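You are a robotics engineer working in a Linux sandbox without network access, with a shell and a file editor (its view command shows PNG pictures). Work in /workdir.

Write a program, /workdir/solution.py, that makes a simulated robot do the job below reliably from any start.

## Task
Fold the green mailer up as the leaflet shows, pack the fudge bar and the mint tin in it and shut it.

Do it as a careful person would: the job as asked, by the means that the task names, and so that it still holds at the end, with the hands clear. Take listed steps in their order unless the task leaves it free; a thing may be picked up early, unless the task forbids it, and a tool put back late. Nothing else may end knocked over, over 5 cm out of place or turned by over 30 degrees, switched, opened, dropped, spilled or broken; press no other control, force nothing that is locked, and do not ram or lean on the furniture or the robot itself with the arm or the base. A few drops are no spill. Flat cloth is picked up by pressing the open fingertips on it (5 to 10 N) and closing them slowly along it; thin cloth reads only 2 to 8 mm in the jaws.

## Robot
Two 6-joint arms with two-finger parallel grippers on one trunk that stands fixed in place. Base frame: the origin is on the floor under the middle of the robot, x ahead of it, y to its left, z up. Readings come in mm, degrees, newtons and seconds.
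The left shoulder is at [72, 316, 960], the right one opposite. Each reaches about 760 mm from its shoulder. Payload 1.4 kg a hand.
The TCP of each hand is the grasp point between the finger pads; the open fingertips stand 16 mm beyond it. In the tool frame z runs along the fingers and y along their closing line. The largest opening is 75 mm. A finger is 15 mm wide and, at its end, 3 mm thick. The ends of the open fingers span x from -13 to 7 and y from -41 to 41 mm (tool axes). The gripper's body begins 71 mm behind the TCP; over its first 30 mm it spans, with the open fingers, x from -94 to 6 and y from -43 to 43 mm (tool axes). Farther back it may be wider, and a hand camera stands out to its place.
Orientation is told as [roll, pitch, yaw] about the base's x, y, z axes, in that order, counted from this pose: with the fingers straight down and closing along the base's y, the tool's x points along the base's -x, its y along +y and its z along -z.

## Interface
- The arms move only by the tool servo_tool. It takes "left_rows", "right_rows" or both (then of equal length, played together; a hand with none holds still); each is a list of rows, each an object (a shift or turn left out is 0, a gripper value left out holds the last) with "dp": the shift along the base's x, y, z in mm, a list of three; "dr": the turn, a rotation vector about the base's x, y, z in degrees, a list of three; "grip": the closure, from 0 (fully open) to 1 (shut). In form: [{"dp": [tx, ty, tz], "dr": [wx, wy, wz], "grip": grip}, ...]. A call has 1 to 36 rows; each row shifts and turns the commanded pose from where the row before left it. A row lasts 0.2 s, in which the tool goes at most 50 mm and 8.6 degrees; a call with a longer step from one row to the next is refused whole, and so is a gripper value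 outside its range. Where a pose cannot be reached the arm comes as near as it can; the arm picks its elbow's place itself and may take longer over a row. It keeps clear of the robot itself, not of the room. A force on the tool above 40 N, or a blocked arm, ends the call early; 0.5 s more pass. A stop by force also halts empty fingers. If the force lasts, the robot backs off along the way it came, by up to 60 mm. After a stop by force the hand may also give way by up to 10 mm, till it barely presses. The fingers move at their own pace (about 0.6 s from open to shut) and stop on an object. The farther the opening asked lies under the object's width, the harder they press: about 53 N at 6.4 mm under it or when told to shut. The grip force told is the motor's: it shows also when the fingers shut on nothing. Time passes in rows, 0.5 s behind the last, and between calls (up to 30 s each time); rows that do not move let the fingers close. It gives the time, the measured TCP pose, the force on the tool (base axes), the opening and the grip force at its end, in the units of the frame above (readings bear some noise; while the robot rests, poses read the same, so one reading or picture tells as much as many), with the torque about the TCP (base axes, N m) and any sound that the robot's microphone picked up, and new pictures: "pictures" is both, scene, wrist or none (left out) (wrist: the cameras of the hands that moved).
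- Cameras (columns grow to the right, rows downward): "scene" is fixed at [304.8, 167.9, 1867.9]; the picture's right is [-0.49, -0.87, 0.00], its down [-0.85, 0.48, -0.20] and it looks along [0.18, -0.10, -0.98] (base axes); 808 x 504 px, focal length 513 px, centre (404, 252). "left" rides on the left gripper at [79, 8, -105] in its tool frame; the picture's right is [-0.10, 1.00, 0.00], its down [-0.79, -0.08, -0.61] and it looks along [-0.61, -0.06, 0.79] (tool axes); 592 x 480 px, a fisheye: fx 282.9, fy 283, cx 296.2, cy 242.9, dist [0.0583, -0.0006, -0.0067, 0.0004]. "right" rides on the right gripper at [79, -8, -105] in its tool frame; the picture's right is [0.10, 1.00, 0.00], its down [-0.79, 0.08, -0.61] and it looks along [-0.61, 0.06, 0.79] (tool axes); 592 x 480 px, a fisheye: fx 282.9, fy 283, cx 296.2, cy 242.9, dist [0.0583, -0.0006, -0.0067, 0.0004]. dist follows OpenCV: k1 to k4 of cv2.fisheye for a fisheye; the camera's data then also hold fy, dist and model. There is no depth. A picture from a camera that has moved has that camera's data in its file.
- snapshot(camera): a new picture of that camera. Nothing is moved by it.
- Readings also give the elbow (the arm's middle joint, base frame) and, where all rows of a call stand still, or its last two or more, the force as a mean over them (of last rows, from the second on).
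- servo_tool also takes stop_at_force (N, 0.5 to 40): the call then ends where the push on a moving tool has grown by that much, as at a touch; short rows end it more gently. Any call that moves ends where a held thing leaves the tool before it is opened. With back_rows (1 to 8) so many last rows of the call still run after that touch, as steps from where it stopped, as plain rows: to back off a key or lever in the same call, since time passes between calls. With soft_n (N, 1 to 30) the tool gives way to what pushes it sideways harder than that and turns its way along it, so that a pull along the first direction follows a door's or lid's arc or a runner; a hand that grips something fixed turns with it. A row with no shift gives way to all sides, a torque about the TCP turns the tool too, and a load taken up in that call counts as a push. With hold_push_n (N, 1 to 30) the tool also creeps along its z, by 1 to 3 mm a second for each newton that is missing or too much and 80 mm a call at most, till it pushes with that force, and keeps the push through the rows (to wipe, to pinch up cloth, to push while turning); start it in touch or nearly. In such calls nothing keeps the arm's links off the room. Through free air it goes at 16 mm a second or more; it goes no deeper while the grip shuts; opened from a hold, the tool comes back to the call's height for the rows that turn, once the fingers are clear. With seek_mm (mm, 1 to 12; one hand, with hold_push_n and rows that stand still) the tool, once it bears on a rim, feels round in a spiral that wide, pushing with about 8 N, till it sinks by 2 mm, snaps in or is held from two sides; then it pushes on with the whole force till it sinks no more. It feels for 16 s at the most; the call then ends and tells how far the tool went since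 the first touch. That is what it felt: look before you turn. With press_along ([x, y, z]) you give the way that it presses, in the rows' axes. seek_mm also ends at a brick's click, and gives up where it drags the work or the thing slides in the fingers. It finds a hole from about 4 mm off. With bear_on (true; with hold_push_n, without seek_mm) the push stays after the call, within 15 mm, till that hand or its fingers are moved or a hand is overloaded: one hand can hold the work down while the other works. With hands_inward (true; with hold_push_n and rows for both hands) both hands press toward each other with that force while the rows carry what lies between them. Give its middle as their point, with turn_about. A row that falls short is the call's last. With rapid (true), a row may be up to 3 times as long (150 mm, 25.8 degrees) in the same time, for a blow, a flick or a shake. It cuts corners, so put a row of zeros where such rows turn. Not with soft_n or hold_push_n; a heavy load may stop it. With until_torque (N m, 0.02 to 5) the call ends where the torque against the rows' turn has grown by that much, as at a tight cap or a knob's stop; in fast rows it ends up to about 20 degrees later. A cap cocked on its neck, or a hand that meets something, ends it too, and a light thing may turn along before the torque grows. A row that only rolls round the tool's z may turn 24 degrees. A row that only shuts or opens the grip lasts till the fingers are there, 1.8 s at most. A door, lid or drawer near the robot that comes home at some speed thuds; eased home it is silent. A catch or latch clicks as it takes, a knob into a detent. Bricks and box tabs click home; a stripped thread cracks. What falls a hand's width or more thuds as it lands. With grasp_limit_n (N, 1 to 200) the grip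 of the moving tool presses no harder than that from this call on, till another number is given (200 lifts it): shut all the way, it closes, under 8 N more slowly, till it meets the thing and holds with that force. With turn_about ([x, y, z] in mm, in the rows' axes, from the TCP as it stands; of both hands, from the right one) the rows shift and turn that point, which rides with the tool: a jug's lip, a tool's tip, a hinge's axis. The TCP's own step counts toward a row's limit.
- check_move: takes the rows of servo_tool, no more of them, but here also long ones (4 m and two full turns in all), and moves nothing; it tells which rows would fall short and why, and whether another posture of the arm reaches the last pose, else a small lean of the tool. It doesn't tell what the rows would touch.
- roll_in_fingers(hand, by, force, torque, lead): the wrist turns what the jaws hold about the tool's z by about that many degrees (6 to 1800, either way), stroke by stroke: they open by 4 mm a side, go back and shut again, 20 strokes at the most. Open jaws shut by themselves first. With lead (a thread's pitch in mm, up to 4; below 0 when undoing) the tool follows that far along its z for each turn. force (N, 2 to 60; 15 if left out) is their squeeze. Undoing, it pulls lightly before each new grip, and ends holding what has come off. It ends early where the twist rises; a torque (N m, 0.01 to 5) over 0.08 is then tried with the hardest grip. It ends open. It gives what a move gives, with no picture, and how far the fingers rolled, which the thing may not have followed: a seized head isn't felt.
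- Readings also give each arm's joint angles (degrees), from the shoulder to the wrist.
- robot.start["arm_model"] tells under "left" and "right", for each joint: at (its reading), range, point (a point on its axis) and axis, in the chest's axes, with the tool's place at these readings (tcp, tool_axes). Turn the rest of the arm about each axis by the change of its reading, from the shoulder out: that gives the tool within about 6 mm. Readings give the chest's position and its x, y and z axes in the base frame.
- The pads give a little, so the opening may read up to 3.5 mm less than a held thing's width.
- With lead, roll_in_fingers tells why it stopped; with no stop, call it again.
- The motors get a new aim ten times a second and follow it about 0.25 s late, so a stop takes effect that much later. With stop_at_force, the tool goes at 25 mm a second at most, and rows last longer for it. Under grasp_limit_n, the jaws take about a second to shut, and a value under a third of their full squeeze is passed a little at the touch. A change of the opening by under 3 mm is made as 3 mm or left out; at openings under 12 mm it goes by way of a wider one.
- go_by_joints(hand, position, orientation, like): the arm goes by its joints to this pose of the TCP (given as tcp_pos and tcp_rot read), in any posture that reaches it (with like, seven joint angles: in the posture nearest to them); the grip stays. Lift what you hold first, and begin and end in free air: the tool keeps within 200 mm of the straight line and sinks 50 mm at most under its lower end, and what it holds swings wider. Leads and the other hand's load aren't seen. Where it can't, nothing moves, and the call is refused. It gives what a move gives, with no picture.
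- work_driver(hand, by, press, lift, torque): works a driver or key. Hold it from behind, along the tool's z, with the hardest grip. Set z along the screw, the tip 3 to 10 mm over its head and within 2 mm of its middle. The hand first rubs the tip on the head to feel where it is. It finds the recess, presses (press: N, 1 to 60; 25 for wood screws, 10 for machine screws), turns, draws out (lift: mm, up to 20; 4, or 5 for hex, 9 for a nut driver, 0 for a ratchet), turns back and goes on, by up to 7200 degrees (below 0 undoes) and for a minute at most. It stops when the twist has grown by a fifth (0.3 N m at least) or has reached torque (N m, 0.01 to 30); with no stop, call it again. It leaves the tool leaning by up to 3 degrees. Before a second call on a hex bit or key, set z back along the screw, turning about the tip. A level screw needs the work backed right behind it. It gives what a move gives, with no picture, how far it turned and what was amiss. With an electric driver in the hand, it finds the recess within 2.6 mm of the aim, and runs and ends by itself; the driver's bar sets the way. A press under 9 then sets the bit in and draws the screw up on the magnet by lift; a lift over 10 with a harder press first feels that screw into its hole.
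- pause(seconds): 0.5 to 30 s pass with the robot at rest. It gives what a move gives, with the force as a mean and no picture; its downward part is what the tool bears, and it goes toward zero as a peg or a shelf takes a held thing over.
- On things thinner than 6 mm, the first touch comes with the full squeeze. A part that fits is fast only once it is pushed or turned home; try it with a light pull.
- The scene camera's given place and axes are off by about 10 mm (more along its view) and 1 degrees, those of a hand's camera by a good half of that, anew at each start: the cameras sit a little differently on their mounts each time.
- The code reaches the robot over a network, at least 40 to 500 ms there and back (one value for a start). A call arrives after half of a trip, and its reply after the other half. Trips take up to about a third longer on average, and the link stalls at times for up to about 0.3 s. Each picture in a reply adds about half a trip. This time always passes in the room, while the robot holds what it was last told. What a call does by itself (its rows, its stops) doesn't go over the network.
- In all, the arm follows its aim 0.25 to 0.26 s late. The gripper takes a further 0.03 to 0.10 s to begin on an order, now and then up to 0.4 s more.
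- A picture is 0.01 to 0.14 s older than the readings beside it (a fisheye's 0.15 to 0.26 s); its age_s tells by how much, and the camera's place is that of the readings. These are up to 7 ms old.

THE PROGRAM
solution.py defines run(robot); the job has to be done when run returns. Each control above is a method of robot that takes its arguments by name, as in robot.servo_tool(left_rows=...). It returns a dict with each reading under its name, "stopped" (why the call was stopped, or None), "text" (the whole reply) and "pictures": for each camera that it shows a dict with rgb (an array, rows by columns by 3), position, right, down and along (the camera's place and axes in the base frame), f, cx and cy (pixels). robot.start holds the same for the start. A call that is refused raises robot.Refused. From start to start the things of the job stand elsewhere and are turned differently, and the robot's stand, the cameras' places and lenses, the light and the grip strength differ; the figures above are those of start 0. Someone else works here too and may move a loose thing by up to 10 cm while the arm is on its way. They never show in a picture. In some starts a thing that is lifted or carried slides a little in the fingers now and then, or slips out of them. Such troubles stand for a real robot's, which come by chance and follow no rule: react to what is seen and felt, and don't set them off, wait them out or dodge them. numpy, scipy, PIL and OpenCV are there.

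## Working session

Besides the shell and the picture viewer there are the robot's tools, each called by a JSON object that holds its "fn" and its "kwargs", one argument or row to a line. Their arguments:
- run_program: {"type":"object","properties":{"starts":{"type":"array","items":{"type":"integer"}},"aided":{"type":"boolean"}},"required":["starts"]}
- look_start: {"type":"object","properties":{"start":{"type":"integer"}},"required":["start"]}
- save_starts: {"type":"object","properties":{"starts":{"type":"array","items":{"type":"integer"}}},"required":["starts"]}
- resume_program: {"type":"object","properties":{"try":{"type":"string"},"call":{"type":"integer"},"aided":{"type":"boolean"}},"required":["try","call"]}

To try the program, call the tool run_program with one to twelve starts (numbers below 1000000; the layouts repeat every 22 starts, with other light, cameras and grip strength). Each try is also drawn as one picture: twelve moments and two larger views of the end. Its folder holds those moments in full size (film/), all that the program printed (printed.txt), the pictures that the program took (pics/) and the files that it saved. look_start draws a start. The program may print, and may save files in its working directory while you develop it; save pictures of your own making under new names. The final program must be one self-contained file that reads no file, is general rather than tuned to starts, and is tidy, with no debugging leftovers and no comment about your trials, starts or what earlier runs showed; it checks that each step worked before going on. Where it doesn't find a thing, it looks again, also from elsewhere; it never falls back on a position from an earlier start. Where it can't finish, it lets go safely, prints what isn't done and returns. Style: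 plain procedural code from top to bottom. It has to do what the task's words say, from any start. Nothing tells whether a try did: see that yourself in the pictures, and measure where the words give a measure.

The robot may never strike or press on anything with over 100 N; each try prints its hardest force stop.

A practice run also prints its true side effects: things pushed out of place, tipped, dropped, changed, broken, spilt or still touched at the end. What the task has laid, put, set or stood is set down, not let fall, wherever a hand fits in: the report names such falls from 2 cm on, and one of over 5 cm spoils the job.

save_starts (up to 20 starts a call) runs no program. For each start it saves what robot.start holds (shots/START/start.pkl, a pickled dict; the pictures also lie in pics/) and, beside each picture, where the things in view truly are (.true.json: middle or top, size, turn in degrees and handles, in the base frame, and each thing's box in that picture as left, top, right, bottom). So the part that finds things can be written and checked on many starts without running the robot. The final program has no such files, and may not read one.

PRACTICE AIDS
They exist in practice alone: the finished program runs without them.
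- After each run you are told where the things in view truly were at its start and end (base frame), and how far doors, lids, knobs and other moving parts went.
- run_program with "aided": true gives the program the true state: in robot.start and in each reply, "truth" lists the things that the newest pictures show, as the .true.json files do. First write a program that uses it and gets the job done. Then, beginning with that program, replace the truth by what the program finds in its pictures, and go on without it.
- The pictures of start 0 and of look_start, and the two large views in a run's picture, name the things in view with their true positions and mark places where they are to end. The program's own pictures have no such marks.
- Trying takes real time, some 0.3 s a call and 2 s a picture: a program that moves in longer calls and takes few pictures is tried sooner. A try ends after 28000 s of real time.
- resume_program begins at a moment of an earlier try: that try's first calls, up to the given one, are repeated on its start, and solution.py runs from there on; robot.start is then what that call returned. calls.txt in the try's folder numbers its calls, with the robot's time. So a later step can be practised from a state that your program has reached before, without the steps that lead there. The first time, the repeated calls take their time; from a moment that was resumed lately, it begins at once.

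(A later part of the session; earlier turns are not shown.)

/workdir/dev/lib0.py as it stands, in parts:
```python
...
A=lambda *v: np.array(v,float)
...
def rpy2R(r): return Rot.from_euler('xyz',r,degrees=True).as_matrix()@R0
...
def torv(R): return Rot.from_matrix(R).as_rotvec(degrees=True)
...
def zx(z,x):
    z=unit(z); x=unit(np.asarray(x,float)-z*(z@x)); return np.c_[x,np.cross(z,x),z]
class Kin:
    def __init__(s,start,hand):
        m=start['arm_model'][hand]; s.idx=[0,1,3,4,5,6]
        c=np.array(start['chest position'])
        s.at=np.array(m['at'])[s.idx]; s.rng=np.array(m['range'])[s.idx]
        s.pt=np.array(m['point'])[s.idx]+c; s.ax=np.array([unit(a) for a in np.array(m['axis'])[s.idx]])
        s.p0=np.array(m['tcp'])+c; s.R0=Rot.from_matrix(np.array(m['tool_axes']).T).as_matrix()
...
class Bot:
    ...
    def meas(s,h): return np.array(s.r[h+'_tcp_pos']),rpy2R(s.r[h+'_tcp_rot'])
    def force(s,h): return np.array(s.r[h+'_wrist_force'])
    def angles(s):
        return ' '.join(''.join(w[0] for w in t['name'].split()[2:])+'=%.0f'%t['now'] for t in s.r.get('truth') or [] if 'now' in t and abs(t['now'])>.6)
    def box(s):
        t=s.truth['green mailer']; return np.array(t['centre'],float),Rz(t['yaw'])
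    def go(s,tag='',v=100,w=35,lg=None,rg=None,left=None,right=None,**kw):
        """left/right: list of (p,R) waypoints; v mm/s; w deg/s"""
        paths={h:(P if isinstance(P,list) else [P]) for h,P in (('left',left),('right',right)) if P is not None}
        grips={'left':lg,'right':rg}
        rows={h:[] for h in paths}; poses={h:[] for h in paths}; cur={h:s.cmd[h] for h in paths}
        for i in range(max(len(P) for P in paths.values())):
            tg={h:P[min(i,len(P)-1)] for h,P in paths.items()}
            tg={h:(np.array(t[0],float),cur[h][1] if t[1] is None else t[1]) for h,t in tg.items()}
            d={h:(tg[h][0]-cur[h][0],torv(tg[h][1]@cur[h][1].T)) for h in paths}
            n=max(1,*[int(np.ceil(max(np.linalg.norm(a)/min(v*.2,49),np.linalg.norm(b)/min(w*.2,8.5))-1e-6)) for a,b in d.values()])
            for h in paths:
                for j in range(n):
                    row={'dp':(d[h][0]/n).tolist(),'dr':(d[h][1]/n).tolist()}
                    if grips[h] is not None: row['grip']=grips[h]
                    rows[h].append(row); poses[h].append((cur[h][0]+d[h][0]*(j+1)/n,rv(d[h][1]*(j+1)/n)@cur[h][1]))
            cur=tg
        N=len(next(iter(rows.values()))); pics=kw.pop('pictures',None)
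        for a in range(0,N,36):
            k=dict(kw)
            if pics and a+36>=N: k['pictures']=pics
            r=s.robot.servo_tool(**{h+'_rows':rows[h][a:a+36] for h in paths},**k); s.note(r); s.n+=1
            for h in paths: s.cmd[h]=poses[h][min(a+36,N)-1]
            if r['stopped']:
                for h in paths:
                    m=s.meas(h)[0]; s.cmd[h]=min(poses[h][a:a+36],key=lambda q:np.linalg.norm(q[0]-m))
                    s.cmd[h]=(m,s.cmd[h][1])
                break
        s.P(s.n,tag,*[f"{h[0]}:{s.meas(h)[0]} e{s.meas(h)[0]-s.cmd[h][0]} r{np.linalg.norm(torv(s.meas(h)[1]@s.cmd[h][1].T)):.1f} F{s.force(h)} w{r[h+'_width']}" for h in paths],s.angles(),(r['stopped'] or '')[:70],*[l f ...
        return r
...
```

{"fn": "run_program", "kwargs": {
  "starts": [10]
}}

```text
start 10: the program ran to its end; ended at 22 s after 15 calls; force stops 0; side effects: none; picture: runs/003_start10/film.png
truly, at the start (base frame, mm): green mailer middle [370.0, 43.0, 741.0], turned -87.0 degrees; fudge bar middle [411.0, 405.0, 749.0], turned 73.0 degrees; green mailer inside top [374.0, 44.0, 743.0], turned -87.0 degrees; mint tin middle [389.0, -255.0, 749.0], turned -39.0 degrees; green mailer right front ear middle [290.0, -76.0, 741.0], turned to -0.0 degrees (shut 90.0, open 0.0); green mailer front wall middle [283.0, 39.0, 741.0], turned to 0.0 degrees (shut 90.0, open 0.0); green mailer right outer wall middle [377.0, -81.0, 741.0], turned to -0.0 degrees (shut 90.0, open 0.0); green mailer right wall top middle [379.0, -116.0, 741.0], turned to 0.0 degrees (shut 90.0, open 0.0); green mailer right inner wall middle [381.0, -150.0, 741.0], turned to 0.0 degrees (shut 90.0, open 0.0); green mailer right back ear middle [463.0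, -67.0, 741.0], turned to 0.0 degrees (shut 90.0, open 0.0); green mailer left front ear middle [278.0, 154.0, 741.0], turned to -0.0 degrees (shut 90.0, open 0.0); green mailer left inner wall middle [360.0, 237.0, 741.0], turned to 0.0 degrees (shut 90.0, open 0.0); green mailer back wall middle [459.0, 48.0, 741.0], turned to -0.0 degrees (shut 90.0, open 0.0); green mailer left outer wall middle [364.0, 168.0, 741.0], turned to -0.0 degrees (shut 90.0, open 0.0); green mailer left wall top middle [362.0, 203.0, 741.0], turned to 0.0 degrees (shut 90.0, open 0.0); green mailer right lid wing middle [551.0, -53.0, 741.0], turned to 0.0 degrees (shut 90.0, open 0.0)
truly, at the end (base frame, mm): green mailer middle [370.0, 43.0, 741.0], turned -87.0 degrees; fudge bar middle [411.0, 405.0, 749.0], turned 73.0 degrees; green mailer inside top [374.0, 44.0, 743.0], turned -87.0 degrees; mint tin middle [389.0, -255.0, 749.0], turned -39.0 degrees; green mailer left inner wall middle [360.0, 237.0, 741.0], turned to 0.0 degrees (shut 90.0, open 0.0); green mailer left wall top middle [362.0, 203.0, 741.0], turned to 0.0 degrees (shut 90.0, open 0.0); green mailer left front ear middle [278.0, 154.0, 741.0], turned to -0.0 degrees (shut 90.0, open 0.0); green mailer left outer wall middle [364.0, 168.0, 741.0], turned to -0.0 degrees (shut 90.0, open 0.0); green mailer left back ear middle [451.0, 163.0, 741.0], turned to 0.0 degrees (shut 90.0, open 0.0)
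truly, parts that move: green mailer right front ear turns from 90 (shut) to 0 (open) degrees: -0 at the start, -0 to -0 on the way, -0 at the end; green mailer front wall turns from 90 (shut) to 0 (open) degrees: 0 at the start, 0 to 0 on the way, 0 at the end; green mailer right outer wall turns from 90 (shut) to 0 (open) degrees: -0 at the start, -0 to -0 on the way, -0 at the end; green mailer right wall top turns from 90 (shut) to 0 (open) degrees: 0 at the start, 0 to 0 on the way, 0 at the end; green mailer right inner wall turns from 90 (shut) to 0 (open) degrees: 0 at the start, 0 to 0 on the way, 0 at the end; green mailer right back ear turns from 90 (shut) to 0 (open) degrees: 0 at the start, 0 to 0 on the way, 0 at the end; green mailer left front ear turns from 90 (shut) to 0 (open) degrees: -0 at the start, -0 to -0 on the way, -0 at the end; green mailer left inner wall turns from 90 (shut) to 0 (open) degrees: 0 at the start, 0 to 0 on the way, 0 at the end
```

```bash
cd /workdir; cat runs/003_start10/log.txt; ls runs/003_start10/pics; cat > dev/mont.py <<'E'
import sys
from PIL import Image
# mont.py out cols scale files...   (file may end with :l,t,r,b)
out,cols,sc=sys.argv[1],int(sys.argv[2]),float(sys.argv[3])
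ims=[]
for f in sys.argv[4:]:
    f,*c=f.split(':'); im=Image.open(f).convert('RGB')
    if c: im=im.crop(tuple(map(int,c[0].split(','))))
    ims.append(im.resize((int(im.width*sc),int(im.height*sc)),Image.LANCZOS))
W=max(i.width for i in ims);H=max(i.height for i in ims)
o=Image.new('RGB',(W*cols,H*((len(ims)+cols-1)//cols)))
for j,im in enumerate(ims): o.paste(im,((j%cols)*W,(j//cols)*H))
o.save(out)
E
python3 dev/mont.py /tmp/a.png 2 0.9 $(ls runs/003_start10/pics/*scene.png | tail -4)
```

```text
1 up r:[ 329.8  -60.4 1149.4] e[-0.2 -0.4 -0.6] r0.3 F[-2.7  0.5 -4.6] w75.0  
2 pose r:[ 378.9   57.8 1328.8] e[-1.1 -2.2 -1.2] r0.3 F[-2.8 -3.9 -6.3] w75.0  
3 s r:[ 378.9   57.7 1328.8] e[-1.1 -2.3 -1.2] r0.3 F[-0.6 -1.7 -2.2] w75.0  
6 pose r:[ 382.    61.3 1327.8] e[ 2.   1.3 -2.2] r0.5 F[1.9 3.3 3.1] w75.0  
7 s r:[ 381.7   61.5 1327.7] e[ 1.7  1.5 -2.3] r0.4 F[1.2 0.9 0.4] w75.0  
9 pose r:[ 382.8   61.1 1327.1] e[ 2.8  1.1 -2.9] r0.5 F[-2.3 -2.8 -6.7] w0.0  
10 s r:[ 382.8   61.  1327.3] e[ 2.8  1.  -2.7] r0.5 F[ 0.4 -1.   0.2] w0.0  
13 pose r:[ 381.1   60.9 1329.5] e[ 1.1  0.9 -0.5] r0.4 F[2.5 2.2 3. ] w0.0  
14 s r:[ 381.5   61.  1328.7] e[ 1.5  1.  -1.3] r0.4 F[0.5 1.3 1.5] w0.0  
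000_left.json
000_left.png
000_right.json
000_right.png
000_scene.json
000_scene.png
005_scene.json
005_scene.png
006_right.json
006_right.png
010_scene.json
010_scene.png
013_scene.json
013_scene.png
014_right.json
014_right.png
018_scene.json
018_scene.png
```

View /tmp/a.png

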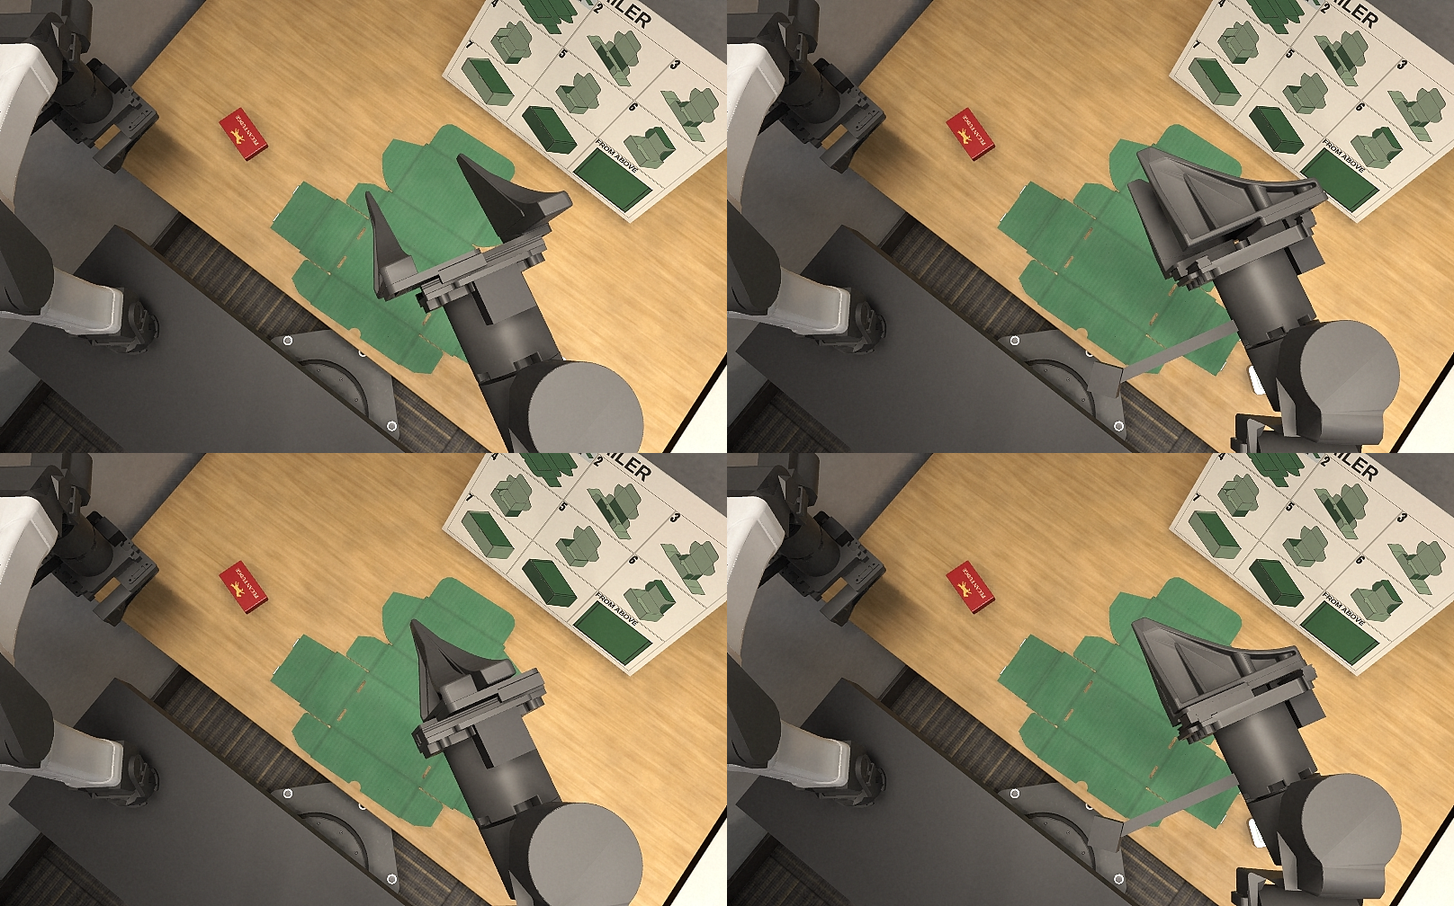

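```bash
cd /workdir; cat > /tmp/g.py <<'E'
import sys; sys.path.insert(0,'dev')
from lib0 import *
import glob
out=[]
for f,ax in (('snap01_scene',1),('snap04_scene',1),('snap06_scene',0)):
    r,p,_=pickle.load(open(f'runs/003_start10/{f}.pkl','rb'))
    t=np.array(r['right_tcp_pos']);R=rpy2R(r['right_tcp_rot'])
    S=2.4
    a=np.arange(-110,110,1/S); z=np.arange(-200,50,1/S); Aa,Z=np.meshgrid(a,z)
    Q=np.zeros(Aa.shape+(3,)); Q[...,ax]=Aa; Q[...,2]=Z
    P=Q@R.T+t-p['position']
    u=P@p['right']/(P@p['along'])*p['f']+p['cx']; v=P@p['down']/(P@p['along'])*p['f']+p['cy']
    im=cv2.remap(p['rgb'],u.astype('f'),v.astype('f'),cv2.INTER_CUBIC)
    im=(255*(im/255.)**.7).astype('u1')
    for k in range(-100,101,20):
        x=int((k+110)*S); im[:,x]=(im[:,x]*.6+[0,100,100]).astype('u1'); cv2.putText(im,str(k),(x-10,595),0,.35,(255,255,0))
    for k in range(-200,50,20):
        y=int((k+200)*S); im[y]=(im[y]*.6+[0,100,100]).astype('u1'); cv2.putText(im,str(k),(0,y),0,.35,(255,255,0))
    out.append(im)
    print(R.T@(p['position']-t))
cv2.imwrite('/tmp/a.png',np.hstack(out)[...,::-1])
E
python3 /tmp/g.py
```

```text
[-449.2   78.8  -89.5]
[-449.6   85.4  -95.2]
[ 80.3 448.8 -95.2]
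```

View /tmp/a.png

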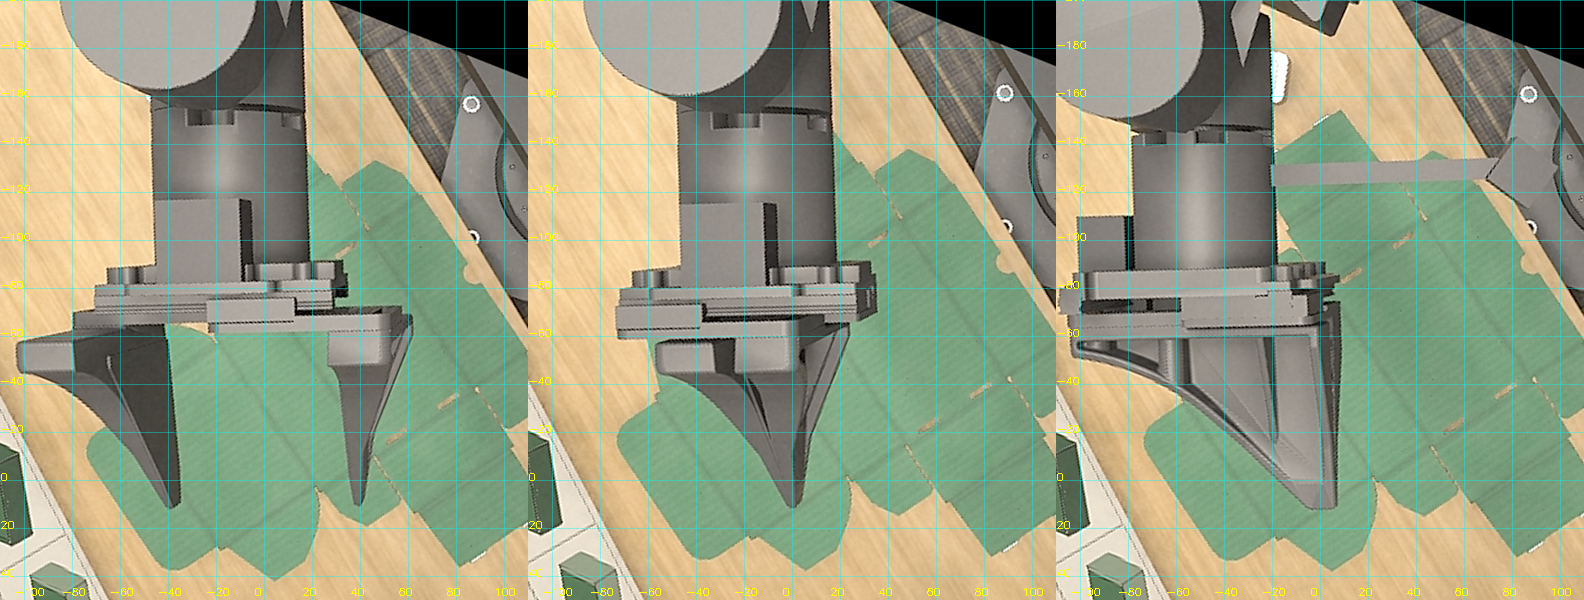

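```bash
cd /workdir
cat > solution.py <<'E'
import sys; sys.path.insert(0,'/workdir/dev')
from lib0 import *
def run(robot):
    b=Bot(robot); c,B=b.box(); c[2]=740
    W=lambda u,v,z: c+B@A(u,v,z)
    tip=lambda p,R,y=0: (p-R@A(0,y,16),R)
    Rl=B@zx([0,0,-1],[1,0,0]); Rl=zx([0,0,-1],[-1,0,0])
    Rr=B@zx([-1,0,-1],[0,-1,0])
    b.go('pre',left=tip(W(-50,0,60),Rl),right=tip(W(245,0,60),Rr),lg=1,rg=1,v=200)
    b.go('down',left=tip(W(-50,0,-8),Rl),right=tip(W(245,0,-3),Rr),v=50,pictures='both')
    for u in (235,230,226,222,219):
        b.go('in',right=tip(W(u,0,-3),Rr),v=30)
    for a in (5,10,15,20,30,45,60):
        b.go('arc%d'%a,right=tip(W(163+56*np.cos(np.radians(a)),0,56*np.sin(np.radians(a))),Rr),v=30,pictures='scene' if a in(20,60) else None)
    b.go('out',right=tip(W(260,0,60),Rr),v=50)
    b.go('wait',right=[b.cmd['right']]*10,pictures='both')
E
```

```text
(no output)
```

{"fn": "run_program", "kwargs": {
  "starts": [10],
  "aided": true
}}

```text
start 10: the program ran to its end; ended at 24 s after 16 calls; force stops 0; side effects: favour is still touched; picture: runs/004_start10/film.png
truly, at the start (base frame, mm): green mailer middle [370.0, 43.0, 741.0], turned -87.0 degrees; fudge bar middle [411.0, 405.0, 749.0], turned 73.0 degrees; green mailer inside top [374.0, 44.0, 743.0], turned -87.0 degrees; mint tin middle [389.0, -255.0, 749.0], turned -39.0 degrees; green mailer right front ear middle [290.0, -76.0, 741.0], turned to -0.0 degrees (shut 90.0, open 0.0); green mailer front wall middle [283.0, 39.0, 741.0], turned to 0.0 degrees (shut 90.0, open 0.0); green mailer right outer wall middle [377.0, -81.0, 741.0], turned to -0.0 degrees (shut 90.0, open 0.0); green mailer right wall top middle [379.0, -116.0, 741.0], turned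 to 0.0 degrees (shut 90.0, open 0.0); green mailer right inner wall middle [381.0, -150.0, 741.0], turned to 0.0 degrees (shut 90.0, open 0.0); green mailer right back ear middle [463.0, -67.0, 741.0], turned to 0.0 degrees (shut 90.0, open 0.0); green mailer left front ear middle [278.0, 154.0, 741.0], turned to -0.0 degrees (shut 90.0, open 0.0); green mailer left inner wall middle [360.0, 237.0, 741.0], turned to 0.0 degrees (shut 90.0, open 0.0); green mailer back wall middle [459.0, 48.0, 741.0], turned to -0.0 degrees (shut 90.0, open 0.0); green mailer left outer wall middle [364.0, 168.0, 741.0], turned to -0.0 degrees (shut 90.0, open 0.0); green mailer left wall top middle [362.0, 203.0, 741.0], turned to 0.0 degrees (shut 90.0, open 0.0); green mailer right lid wing middle [551.0, -53.0, 741.0], turned to 0.0 degrees (shut 90.0, open 0.0)
truly, at the end (base frame, mm): green mailer middle [370.0, 43.0, 741.0], turned -87.0 degrees; fudge bar middle [411.0, 405.0, 749.0], turned 73.0 degrees; green mailer inside top [374.0, 44.0, 743.0], turned -87.0 degrees; mint tin middle [389.0, -255.0, 749.0], turned -39.0 degrees; green mailer left outer wall middle [364.0, 168.0, 741.0], turned to 0.0 degrees (shut 90.0, open 0.0); green mailer back wall middle [459.0, 48.0, 741.0], turned to -0.0 degrees (shut 90.0, open 0.0); green mailer left back ear middle [451.0, 163.0, 741.0], turned to 0.0 degrees (shut 90.0, open 0.0); green mailer left wall top middle [362.0, 203.0, 741.0], turned to -0.0 degrees (shut 90.0, open 0.0); green mailer right inner wall middle [381.0, -150.0, 742.0], turned to -0.0 degrees (shut 90.0, open 0.0); green mailer front wall middle [283.0, 39.0, 742.0], turned to 0.0 degrees (shut 90.0, open 0.0); green mailer left front ear middle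 [278.0, 154.0, 741.0], turned to 0.0 degrees (shut 90.0, open 0.0); green mailer right wall top middle [379.0, -116.0, 742.0], turned to -0.0 degrees (shut 90.0, open 0.0); green mailer left inner wall middle [360.0, 237.0, 741.0], turned to 0.0 degrees (shut 90.0, open 0.0); green mailer right outer wall middle [377.0, -81.0, 742.0], turned to 0.0 degrees (shut 90.0, open 0.0); green mailer left lid wing middle [540.0, 158.0, 741.0], turned to 0.0 degrees (shut 90.0, open 0.0); green mailer lid middle [545.0, 53.0, 741.0], turned to 0.0 degrees (shut 90.0, open 0.0)
truly, parts that move: green mailer right front ear turns from 90 (shut) to 0 (open) degrees: -0 at the start, -0 to -0 on the way, 0 at the end; green mailer front wall turns from 90 (shut) to 0 (open) degrees: 0 at the start, 0 to 0 on the way, 0 at the end; green mailer right outer wall turns from 90 (shut) to 0 (open) degrees: -0 at the start, -0 to -0 on the way, 0 at the end; green mailer right wall top turns from 90 (shut) to 0 (open) degrees: 0 at the start, 0 to 0 on the way, -0 at the end; green mailer right inner wall turns from 90 (shut) to 0 (open) degrees: 0 at the start, 0 to 0 on the way, -0 at the end; green mailer right back ear turns from 90 (shut) to 0 (open) degrees: 0 at the start, 0 to 0 on the way, 0 at the end; green mailer left front ear turns from 90 (shut) to 0 (open) degrees: -0 at the start, -0 to -0 on the way, 0 at the end; green mailer left inner wall turns from 90 (shut) to 0 (open) degrees: 0 at the start, 0 to 0 on the way, 0 at the end
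```

```bash
cd /workdir; R=$(ls -d runs/* | tail -1); cat $R/log.txt; ls $R/pics | grep png
```

```text
1 pre l:[368.6  92.1 816.7] e[ 1.2 -0.8  0.7] r0.6 F[-1.3  1.5  1. ] w0.0 r:[ 382.5 -212.3  812.2] e[-0.9  0.7  0.9] r0.4 F[-3.   1.5  1.7] w0.0  
2 down l:[368.7  91.9 758.2] e[ 1.3 -1.  10.2] r0.5 F[-3.4  3.8  6.4] w0.0 r:[ 385.  -211.8  755.3] e[1.6 1.2 7. ] r0.4 F[-1.7  0.6  2.1] w0.0  
3 in r:[ 386.3 -203.3  753.1] e[ 3.4 -0.3  4.8] r0.8 F[-0.4  0.   1.1] w0.0  
4 in r:[ 384.2 -198.7  751.3] e[ 1.6 -0.7  3. ] r0.5 F[0.  1.1 1. ] w0.0  
5 in r:[ 383.6 -194.7  750.4] e[ 1.2 -0.7  2.1] r0.3 F[ 0.1 -1.6  0.2] w0.0  
6 in r:[ 382.4 -190.3  749.7] e[ 0.2 -0.3  1.4] r0.2 F[ 0.7 -0.5 -0.2] w0.0  
7 in r:[ 383.2 -189.6  749.6] e[ 1.1 -2.6  1.3] r0.2 F[ 3.8 -4.7  0.5] w0.0  
8 arc5 r:[ 382.6 -188.3  753.7] e[ 0.6 -1.5 -2.5] r0.2 F[ 0.8 -0.9 -1.6] w0.0  
9 arc10 r:[ 383.6 -187.3  759.4] e[ 1.6 -1.2 -1.6] r0.4 F[ 0.8 -0.7 -1.6] w0.0  
10 arc15 r:[ 382.4 -186.2  763.5] e[ 0.4 -1.1 -2.3] r0.3 F[ 0.9  0.  -0.8] w0.0  
11 arc20 r:[ 382.2 -184.6  768.5] e[ 0.3 -1.  -2. ] r0.4 F[ 1.1 -0.4 -0.7] w0.0  
12 arc30 r:[ 382.3 -181.   777.2] e[ 0.6 -1.5 -2.1] r0.2 F[ 2.3 -1.1 -2.3] w0.0  
13 arc45 r:[ 381.5 -171.4  788.8] e[ 0.3 -0.8 -2.1] r0.3 F[ 3.6 -1.4 -3.3] w0.0  
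14 arc60 r:[ 380.4 -160.1  798.6] e[-0.2 -1.1 -1.2] r0.3 F[-0.4 -0.7  0.3] w0.0  
15 out r:[ 383.8 -225.6  813.6] e[-0.4  2.3  2.3] r0.3 F[-2.3  0.7  0.4] w0.0  
16 wait r:[ 383.9 -225.5  813.7] e[-0.3  2.4  2.4] r0.3 F[-1.4  0.4  0.2] w0.0  
000_left.png
000_right.png
000_scene.png
002_left.png
002_right.png
002_scene.png
012_scene.png
015_scene.png
017_right.png
017_scene.png
```

```bash
cd /workdir; R=$(ls -d runs/* | tail -1); python3 dev/mont.py /tmp/a.png 2 0.9 $R/pics/002_right.png $R/pics/015_scene.png $R/film/05* $R/film/08*; python3 -c "
from PIL import Image; import glob
print([Image.open(f).size for f in sorted(glob.glob('$R/film/*'))], Image.open('$R/film.png').size)"
```

```text
[(640, 400), (640, 400), (640, 400), (640, 400), (640, 400), (640, 400), (640, 400), (640, 400), (640, 400), (640, 400), (640, 400), (640, 400)] (1280, 1000)
```

View /tmp/a.png

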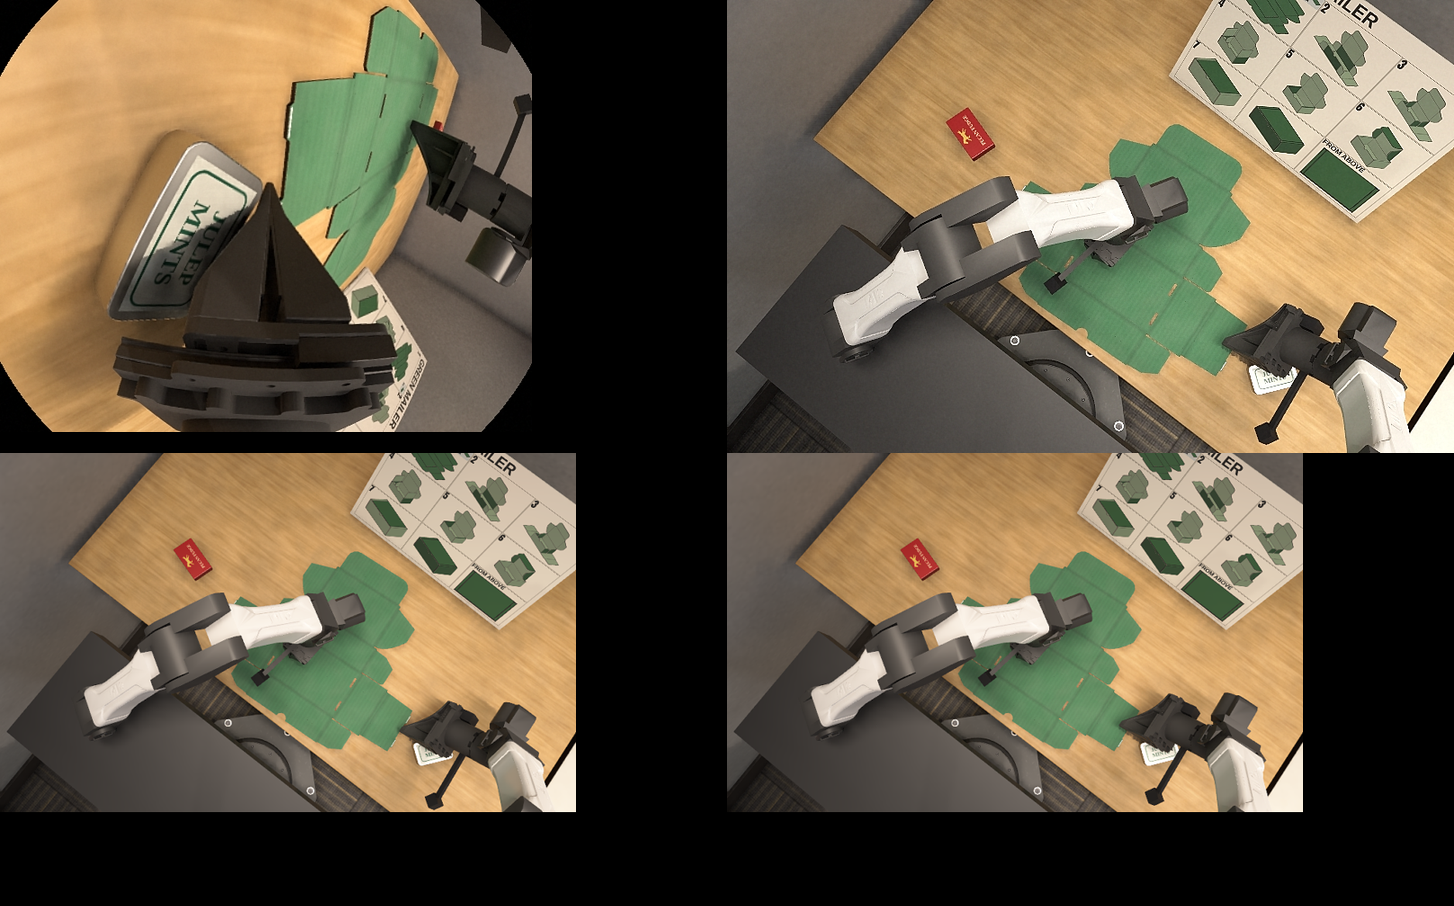

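```bash
cd /workdir; cat > solution.py <<'E'
import sys; sys.path.insert(0,'/workdir/dev')
from lib0 import *
def run(robot):
    b=Bot(robot); c,B=b.box(); c[2]=740
    W=lambda u,v,z: c+B@A(u,v,z)
    tip=lambda p,R,y=0: (p-R@A(0,y,16),R)
    Rl=zx([0,0,-1],[-1,0,0])
    b.go('pre',left=tip(W(-50,0,60),Rl),lg=1,v=200)
    b.go('down',left=tip(W(-50,0,-10),Rl),v=50)
    for name,Rr,g,y in (('t45',B@zx([-1,0,-1],[0,-1,0]),1,0),('t20',B@zx([-.36,0,-1],[0,-1,0]),1,0),('open60',B@zx([-1.7,0,-1],[0,-1,0]),0,-39)):
        b.P(name)
        b.go('pre',right=tip(W(245,0,50),Rr,y),rg=g,v=200)
        b.go('down',right=tip(W(245,0,-3),Rr,y),v=50)
        for u in (230,224,220,216,212):
            b.go('in',right=tip(W(u,0,-3),Rr,y),v=30,pictures='wrist' if u==212 else None)
        for a in (5,10,20,30):
            b.go('arc%d'%a,right=tip(W(163+50*np.cos(np.radians(a)),0,56*np.sin(np.radians(a))),Rr,y),v=30,pictures='both' if a in(20,) else None)
        b.go('out',right=tip(W(260,0,40),Rr,y),v=50)
E
```

```text
(no output)
```

{"fn": "run_program", "kwargs": {
  "starts": [19],
  "aided": true
}}

```text
start 19: the program ran to its end; ended at 57 s after 38 calls; force stops 0; side effects: favour is still touched; picture: runs/005_start19/film.png
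truly, at the start (base frame, mm): green mailer middle [354.0, -18.0, 741.0], turned -86.0 degrees; fudge bar middle [378.0, 290.0, 749.0], turned 132.0 degrees; green mailer inside top [358.0, -18.0, 743.0], turned -86.0 degrees; mint tin middle [559.0, -205.0, 749.0], turned 85.0 degrees; chocolate mousse middle [300.0, -700.0, 769.0], turned -90.0 degrees; pistachio mousse middle [300.0, -775.0, 769.0], turned -90.0 degrees; green mailer right inner wall middle [367.0, -212.0, 741.0], turned to 0.0 degrees (shut 90.0, open 0.0); red napkin middle [491.0, -800.0, 762.0], its own corners [[414.0, -822.0, 745.0], [483.0, -894.0, 741.0], [566.0, -886.0, 772.0], [409.0, -686.0, 744.0]], 18% lying open; raspberry mousse middle [300.0, -850.0, 769.0], turned -90.0 degrees; green mailer left inner wall middle [342.0, 176.0, 741.0], turned to 0.0 degrees (shut 90.0, open 0.0); green mailer right wall top middle [364.0, -178.0, 741.0], turned to 0.0 degrees (shut 90.0, open 0.0); green mailer left wall top middle [344.0, 141.0, 741.0], turned to 0.0 degrees (shut 90.0, open 0.0); green mailer right outer wall middle [362.0, -143.0, 741.0], turned to -0.0 degrees (shut 90.0, open 0.0); green mailer right front ear middle [275.0, -138.0, 741.0], turned to -0.0 degrees (shut 90.0, open 0.0); green mailer left outer wall middle [346.0, 107.0, 741.0], turned to -0.0 degrees (shut 90.0, open 0.0); green mailer left front ear middle [260.0, 91.0, 741.0], turned to -0.0 degrees (shut 90.0, open 0.0)
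truly, at the end (base frame, mm): green mailer middle [355.0, -9.0, 741.0], turned -87.0 degrees; fudge bar middle [378.0, 290.0, 749.0], turned 132.0 degrees; green mailer inside top [359.0, -9.0, 743.0], turned -87.0 degrees; mint tin middle [559.0, -205.0, 749.0], turned 85.0 degrees; green mailer left outer wall middle [347.0, 116.0, 742.0], turned to 0.0 degrees (shut 90.0, open 0.0); green mailer back wall middle [443.0, -4.0, 741.0], turned to -0.0 degrees (shut 90.0, open 0.0); green mailer right inner wall middle [366.0, -203.0, 742.0], turned to 0.0 degrees (shut 90.0, open 0.0); green mailer left back ear middle [435.0, 111.0, 742.0], turned to 0.0 degrees (shut 90.0, open 0.0); green mailer front wall middle [267.0, -14.0, 742.0], turned to 0.0 degrees (shut 90.0, open 0.0); green mailer left wall top middle [345.0, 151.0, 742.0], turned to -0.0 degrees (shut 90.0, open 0.0); green mailer left front ear middle [262.0, 101.0, 742.0], turned to 0.0 degrees (shut 90.0, open 0.0); green mailer right wall top middle [364.0, -169.0, 742.0], turned to 0.0 degrees (shut 90.0, open 0.0); green mailer left inner wall middle [344.0, 185.0, 742.0], turned to -0.0 degrees (shut 90.0, open 0.0); green mailer right outer wall middle [362.0, -134.0, 742.0], turned to 0.1 degrees (shut 90.0, open 0.0); green mailer lid middle [529.0, 1.0, 741.0], turned to 0.0 degrees (shut 90.0, open 0.0); green mailer left lid wing middle [523.0, 106.0, 742.0], turned to 0.0 degrees (shut 90.0, open 0.0)
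truly, parts that move: green mailer right inner wall turns from 90 (shut) to 0 (open) degrees: 0 at the start, 0 to 0 on the way, 0 at the end; green mailer left inner wall turns from 90 (shut) to 0 (open) degrees: 0 at the start, 0 to 0 on the way, -0 at the end; green mailer right wall top turns from 90 (shut) to 0 (open) degrees: 0 at the start, 0 to 0 on the way, 0 at the end; green mailer left wall top turns from 90 (shut) to 0 (open) degrees: 0 at the start, 0 to 0 on the way, -0 at the end; green mailer right outer wall turns from 90 (shut) to 0 (open) degrees: -0 at the start, -0 to 0.1 on the way, 0.1 at the end; green mailer right front ear turns from 90 (shut) to 0 (open) degrees: -0 at the start, -0 to -0 on the way, 0 at the end; green mailer left outer wall turns from 90 (shut) to 0 (open) degrees: -0 at the start, -0 to -0 on the way, 0 at the end; green mailer left front ear turns from 90 (shut) to 0 (open) degrees: -0 at the start, -0 to -0 on the way, 0 at the end
```

```bash
cd /workdir; R=$(ls -d runs/* | tail -1); cat $R/log.txt; python3 dev/mont.py /tmp/a.png 3 1 $(ls $R/pics/*right.png | tail -6 | sed 's/$/:140,60,500,300/')
```

```text
1 pre l:[348.8  30.6 818. ] e[-1.7 -1.3  2. ] r0.6 F[-3.7  3.8  0.7] w0.0  
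2 down l:[350.7  29.1 759.7] e[ 0.2 -2.8 13.7] r0.7 F[-3.4  2.8  5.7] w0.0  
t45
3 pre r:[ 371.7 -274.4  803.2] e[-0.2 -0.7  1.9] r0.5 F[-4.7  1.8  1.5] w0.0  
4 down r:[ 370.4 -274.6  750.2] e[-1.5 -0.9  1.9] r0.4 F[-2.   0.3  0.7] w0.0  
5 in r:[ 373.2 -264.8  750.5] e[ 2.4 -6.1  2.2] r0.6 F[ 0.5 -4.2  2.4] w0.0  
6 in r:[ 374.  -258.2  750.9] e[ 3.6 -5.5  2.6] r0.7 F[ 4.  -2.8  0.1] w0.0  
7 in r:[ 373.7 -256.1  750.7] e[ 3.6 -7.3  2.4] r0.8 F[ 1.4 -3.1  1.3] w0.0  
8 in r:[ 373.5 -254.9  750.8] e[  3.6 -10.1   2.5] r1.2 F[ 1.6 -6.2  3. ] w0.0  
9 in r:[ 374.1 -253.7  751.2] e[  4.5 -12.9   2.9] r1.5 F[ 2.7 -6.5  3. ] w0.0  
10 arc5 r:[ 373.4 -252.4  751.8] e[  3.8 -10.8  -4.4] r1.7 F[ 3.9 -4.9 -0.8] w0.0  
11 arc10 r:[ 370.1 -246.6  756.4] e[ 0.5 -5.6 -4.6] r1.2 F[ 0.8 -0.5 -0.9] w0.0  
12 arc20 r:[ 369.  -241.2  766.3] e[-0.4 -2.4 -4.2] r0.7 F[ 1.6 -0.3 -2.1] w0.0  
13 arc30 r:[ 369.  -237.3  775.8] e[-0.2 -2.2 -3.5] r0.5 F[ 0.8  0.2 -0.2] w0.0  
14 out r:[ 372.4 -286.8  792.8] e[-0.5  1.9  1.5] r0.3 F[-2.5  1.8  1.1] w0.0  
t20
15 pre r:[ 370.6 -267.6  804.1] e[-0.9  0.2 -1. ] r0.3 F[0.4 0.6 0.1] w0.0  
16 down r:[ 372.2 -266.9  754.8] e[0.7 0.9 2.7] r0.4 F[ 1.  -0.5  2. ] w0.0  
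17 in r:[ 373.4 -258.6  754.7] e[ 3.  -5.8  2.6] r1.0 F[ 2.4 -2.1  2.9] w0.0  
18 in r:[ 373.5 -256.   754.9] e[ 3.5 -9.1  2.8] r1.3 F[ 2.2 -0.5 -1. ] w0.0  
19 in r:[ 372.9 -250.3  754.8] e[ 3.2 -7.4  2.7] r1.2 F[ 0.8 -3.9  0.9] w0.0  
20 in r:[ 373.1 -249.9  754.6] e[  3.7 -11.    2.5] r1.4 F[ 1.3 -4.4  3.8] w0.0  
21 in r:[ 373.5 -243.7  754.8] e[ 4.3 -8.8  2.7] r1.8 F[ 2.5 -2.9  3.2] w0.0  
22 arc5 r:[ 370.5 -241.9  756.4] e[ 1.3 -6.2 -3.5] r1.3 F[ 2.  -2.  -0.5] w0.0  
23 arc10 r:[ 370.4 -239.8  761.7] e[ 1.2 -4.7 -3.1] r1.1 F[ 1.1 -1.2 -3. ] w0.0  
24 arc20 r:[ 368.  -235.4  770.8] e[-1.  -2.5 -3.4] r1.0 F[-1.1  0.1 -1.7] w0.0  
25 arc30 r:[ 366.5 -232.8  778.3] e[-2.3 -3.6 -4.8] r1.1 F[ 0.4  0.4 -0.9] w0.0  
26 out r:[ 368.9 -283.1  791.8] e[-3.6 -0.3 -3.3] r1.1 F[-4.   0.7  0.6] w0.0  
open60
27 pre r:[ 370.6 -255.4  831. ] e[-0.1  1.  -0.7] r0.5 F[-5.3  3.   1.4] w75.0  
28 down r:[ 369.1 -255.9  780.3] e[-1.6  0.5  1.6] r0.4 F[-1.   0.7  0.4] w75.0  
29 in r:[ 371.5 -246.3  780.2] e[ 1.9 -4.8  1.5] r0.7 F[ 0.7 -2.9  1.5] w74.9  
30 in r:[ 371.6 -240.5  780.4] e[ 2.4 -5.   1.7] r0.8 F[ 3.9 -5.8  0.1] w74.9  
31 in r:[ 371.3 -236.1  780.5] e[ 2.4 -4.6  1.8] r0.7 F[ 1.5 -2.2  0.8] w74.9  
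32 in r:[ 370.9 -233.9  780.5] e[ 2.2 -6.4  1.8] r1.0 F[ 1.9 -3.   1.3] w75.0  
33 in r:[ 370.6 -229.9  780.8] e[ 2.2 -6.4  2.1] r1.0 F[ 2.1 -4.   1.4] w74.9  
34 arc5 r:[ 368.9 -229.2  782.1] e[ 0.5 -4.9 -4.5] r0.9 F[ 1.3 -3.4 -0.9] w75.0  
35 arc10 r:[ 368.1 -224.5  787.5] e[-0.3 -0.7 -4. ] r0.7 F[ 2.4 -0.6 -1.1] w75.0  
36 arc20 r:[ 367.7 -222.3  797.6] e[-0.5 -0.8 -3.3] r0.4 F[ 1.6 -1.4 -1.9] w75.0  
37 arc30 r:[ 367.4 -218.6  806.6] e[-0.6 -0.8 -3.1] r0.4 F[ 1.9 -1.9 -2.4] w75.0  
38 out r:[ 372.2 -269.5  822.6] e[0.5 1.9 0.9] r0.2 F[ 1.4 -0.4 -1.4] w75.0  
```

View /tmp/a.png

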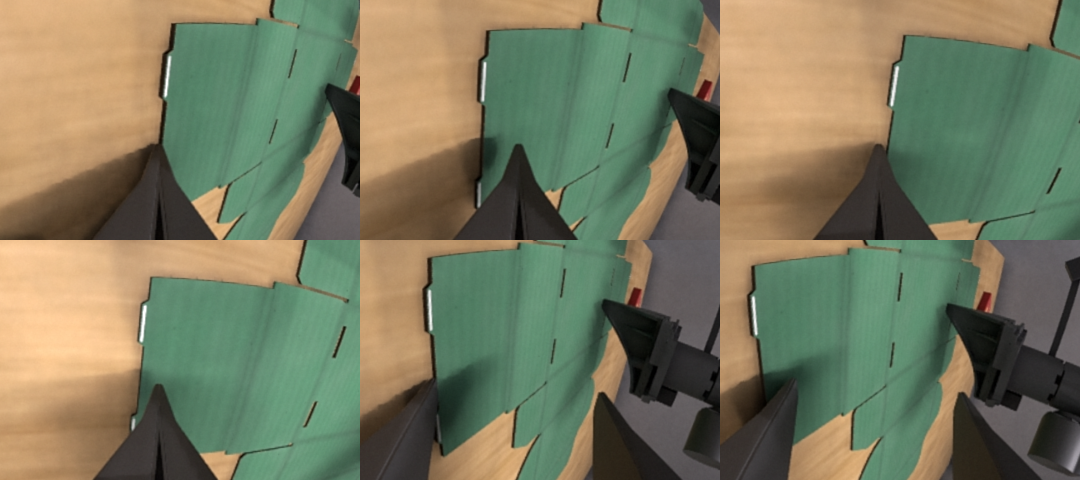

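```bash
cd /workdir; python3 - <<'E'
s=open('dev/lib0.py').read()
s=s.replace("""return ' '.join(''.join(w[0] for w in t['name'].split()[2:])+'=%.0f'%t['now'] for t in s.r.get('truth') or [] if 'now' in t and abs(t['now'])>.6)""",
"""T=s.r.get('truth') or []
        return ' '.join(['box%.0f,%.0f,%.0f,%.0f%s'%(*t['centre'],t['yaw'],'/%.0f'%t['tilt'] if t['tilt'] else '') for t in T if t['name']=='green mailer']+sorted(''.join(w[0] for w in t['name'].split()[2:])+'=%.0f'%t['now'] for t in T if 'now' in t and abs(t['now'])>.4))""")
s=s.replace("""e{s.meas(h)[0]-s.cmd[h][0]} r{np.linalg.norm(torv(s.meas(h)[1]@s.cmd[h][1].T)):.1f} F{s.force(h)} w{r[h+'_width']}" for h in paths]""","""e{fm(s.meas(h)[0]-s.cmd[h][0])} F{fm(s.force(h))}" for h in paths]""").replace("{h[0]}:{s.meas(h)[0]}","{h[0]}:{fm(s.meas(h)[0])}")
s=s.replace("HANDS=","fm=lambda v:','.join('%.0f'%x for x in v)\nHANDS=",1)
open('dev/lib0.py','w').write(s)
E
cat > solution.py <<'E'
import sys; sys.path.insert(0,'/workdir/dev')
from lib0 import *
def run(robot):
    b=Bot(robot); c,B=b.box(); c[2]=740
    W=lambda u,v,z: c+B@A(u,v,z)
    tip=lambda p,R,y=0: (p-R@A(0,y,16),R)
    Rl=zx([0,0,-1],[-1,0,0])
    b.go('pre',left=tip(W(-50,0,60),Rl),lg=1,v=200)
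    b.go('down',left=tip(W(-50,0,-20),Rl),v=50)
    for name,Rr,g,y in (('open0',B@zx([0,0,-1],[0,-1,0]),0,-37.5),('open25',B@zx([-.46,0,-1],[0,-1,0]),0,-37.5)):
        b.P(name); c,B=b.box(); c[2]=740
        b.go('pre',right=tip(W(245,0,50),Rr,y),rg=g,v=200)
        b.go('down',right=tip(W(240,0,-2),Rr,y),v=50)
        for u in (222,212):
            b.go('in',right=tip(W(u,0,-2),Rr,y),v=30,pictures='wrist' if u==212 else None)
        for z in (2,4,6,8,12,20):
            b.go('z%d'%z,right=tip(W(212-z*.2,0,z),Rr,y),v=30,pictures='wrist' if z in(6,20) else None)
        b.go('out',right=[tip(W(260,0,20),Rr,y),tip(W(260,0,60),Rr,y)],v=80)
    b.go('up',left=tip(W(-50,0,-6),Rl),v=50)
    b.go('drag',left=tip(W(-50,-70,-6),Rl),v=50,pictures='both')
E
```

```text
(no output)
```

{"fn": "run_program", "kwargs": {
  "starts": [19],
  "aided": true
}}

```text
start 19: the program ran to its end; ended at 42 s after 26 calls; force stops 0; side effects: favour is still touched; picture: runs/006_start19/film.png
truly, at the start (base frame, mm): green mailer middle [354.0, -18.0, 741.0], turned -86.0 degrees; fudge bar middle [378.0, 290.0, 749.0], turned 132.0 degrees; green mailer inside top [358.0, -18.0, 743.0], turned -86.0 degrees; mint tin middle [559.0, -205.0, 749.0], turned 85.0 degrees; chocolate mousse middle [300.0, -700.0, 769.0], turned -90.0 degrees; pistachio mousse middle [300.0, -775.0, 769.0], turned -90.0 degrees; green mailer right inner wall middle [367.0, -212.0, 741.0], turned to 0.0 degrees (shut 90.0, open 0.0); red napkin middle [491.0, -800.0, 762.0], its own corners [[414.0, -822.0, 745.0], [483.0, -894.0, 741.0], [566.0, -886.0, 772.0], [409.0, -686.0, 744.0]], 18% lying open; raspberry mousse middle [300.0, -850.0, 769.0], turned -90.0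 degrees; green mailer left inner wall middle [342.0, 176.0, 741.0], turned to 0.0 degrees (shut 90.0, open 0.0); green mailer right wall top middle [364.0, -178.0, 741.0], turned to 0.0 degrees (shut 90.0, open 0.0); green mailer left wall top middle [344.0, 141.0, 741.0], turned to 0.0 degrees (shut 90.0, open 0.0); green mailer right outer wall middle [362.0, -143.0, 741.0], turned to -0.0 degrees (shut 90.0, open 0.0); green mailer right front ear middle [275.0, -138.0, 741.0], turned to -0.0 degrees (shut 90.0, open 0.0); green mailer left outer wall middle [346.0, 107.0, 741.0], turned to -0.0 degrees (shut 90.0, open 0.0); green mailer left front ear middle [260.0, 91.0, 741.0], turned to -0.0 degrees (shut 90.0, open 0.0)
truly, at the end (base frame, mm): green mailer middle [324.0, -25.0, 742.0], turned -82.0 degrees; fudge bar middle [378.0, 290.0, 749.0], turned 132.0 degrees; green mailer inside top [328.0, -25.0, 743.0], turned -82.0 degrees; mint tin middle [559.0, -205.0, 749.0], turned 85.0 degrees; green mailer left outer wall middle [307.0, 99.0, 742.0], turned to 0.0 degrees (shut 90.0, open 0.0); green mailer right inner wall middle [351.0, -217.0, 743.0], turned to 1.0 degrees (shut 90.0, open 0.0); green mailer front wall middle [237.0, -37.0, 742.0], turned to 0.0 degrees (shut 90.0, open 0.0); green mailer left front ear middle [223.0, 77.0, 742.0], turned to 0.0 degrees (shut 90.0, open 0.0); green mailer left wall top middle [302.0, 133.0, 742.0], turned to 0.0 degrees (shut 90.0, open 0.0); green mailer right wall top middle [346.0, -184.0, 742.0], turned to 0.9 degrees (shut 90.0, open 0.0); green mailer left back ear middle [394.0, 101.0, 742.0], turned to 0.0 degrees (shut 90.0, open 0.0); green mailer back wall middle [412.0, -13.0, 741.0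], turned to -0.0 degrees (shut 90.0, open 0.0); green mailer right outer wall middle [341.0, -149.0, 742.0], turned to 0.0 degrees (shut 90.0, open 0.0); green mailer left inner wall middle [298.0, 167.0, 742.0], turned to -0.0 degrees (shut 90.0, open 0.0); green mailer right back ear middle [426.0, -127.0, 742.0], turned to 0.0 degrees (shut 90.0, open 0.0); green mailer right front ear middle [254.0, -151.0, 742.0], turned to 0.0 degrees (shut 90.0, open 0.0)
truly, parts that move: green mailer right inner wall turns from 90 (shut) to 0 (open) degrees: 0 at the start, 0 to 2 on the way, 1 at the end; green mailer left inner wall turns from 90 (shut) to 0 (open) degrees: 0 at the start, 0 to 0 on the way, -0 at the end; green mailer right wall top turns from 90 (shut) to 0 (open) degrees: 0 at the start, 0 to 2.3 on the way, 0.9 at the end; green mailer left wall top turns from 90 (shut) to 0 (open) degrees: 0 at the start, 0 to 0 on the way, 0 at the end; green mailer right outer wall turns from 90 (shut) to 0 (open) degrees: -0 at the start, -0 to 3.9 on the way, 0 at the end; green mailer right front ear turns from 90 (shut) to 0 (open) degrees: -0 at the start, -0 to -0 on the way, 0 at the end; green mailer left outer wall turns from 90 (shut) to 0 (open) degrees: -0 at the start, -0 to -0 on the way, 0 at the end; green mailer left front ear turns from 90 (shut) to 0 (open) degrees: -0 at the start, -0 to -0 on the way, 0 at the end
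```

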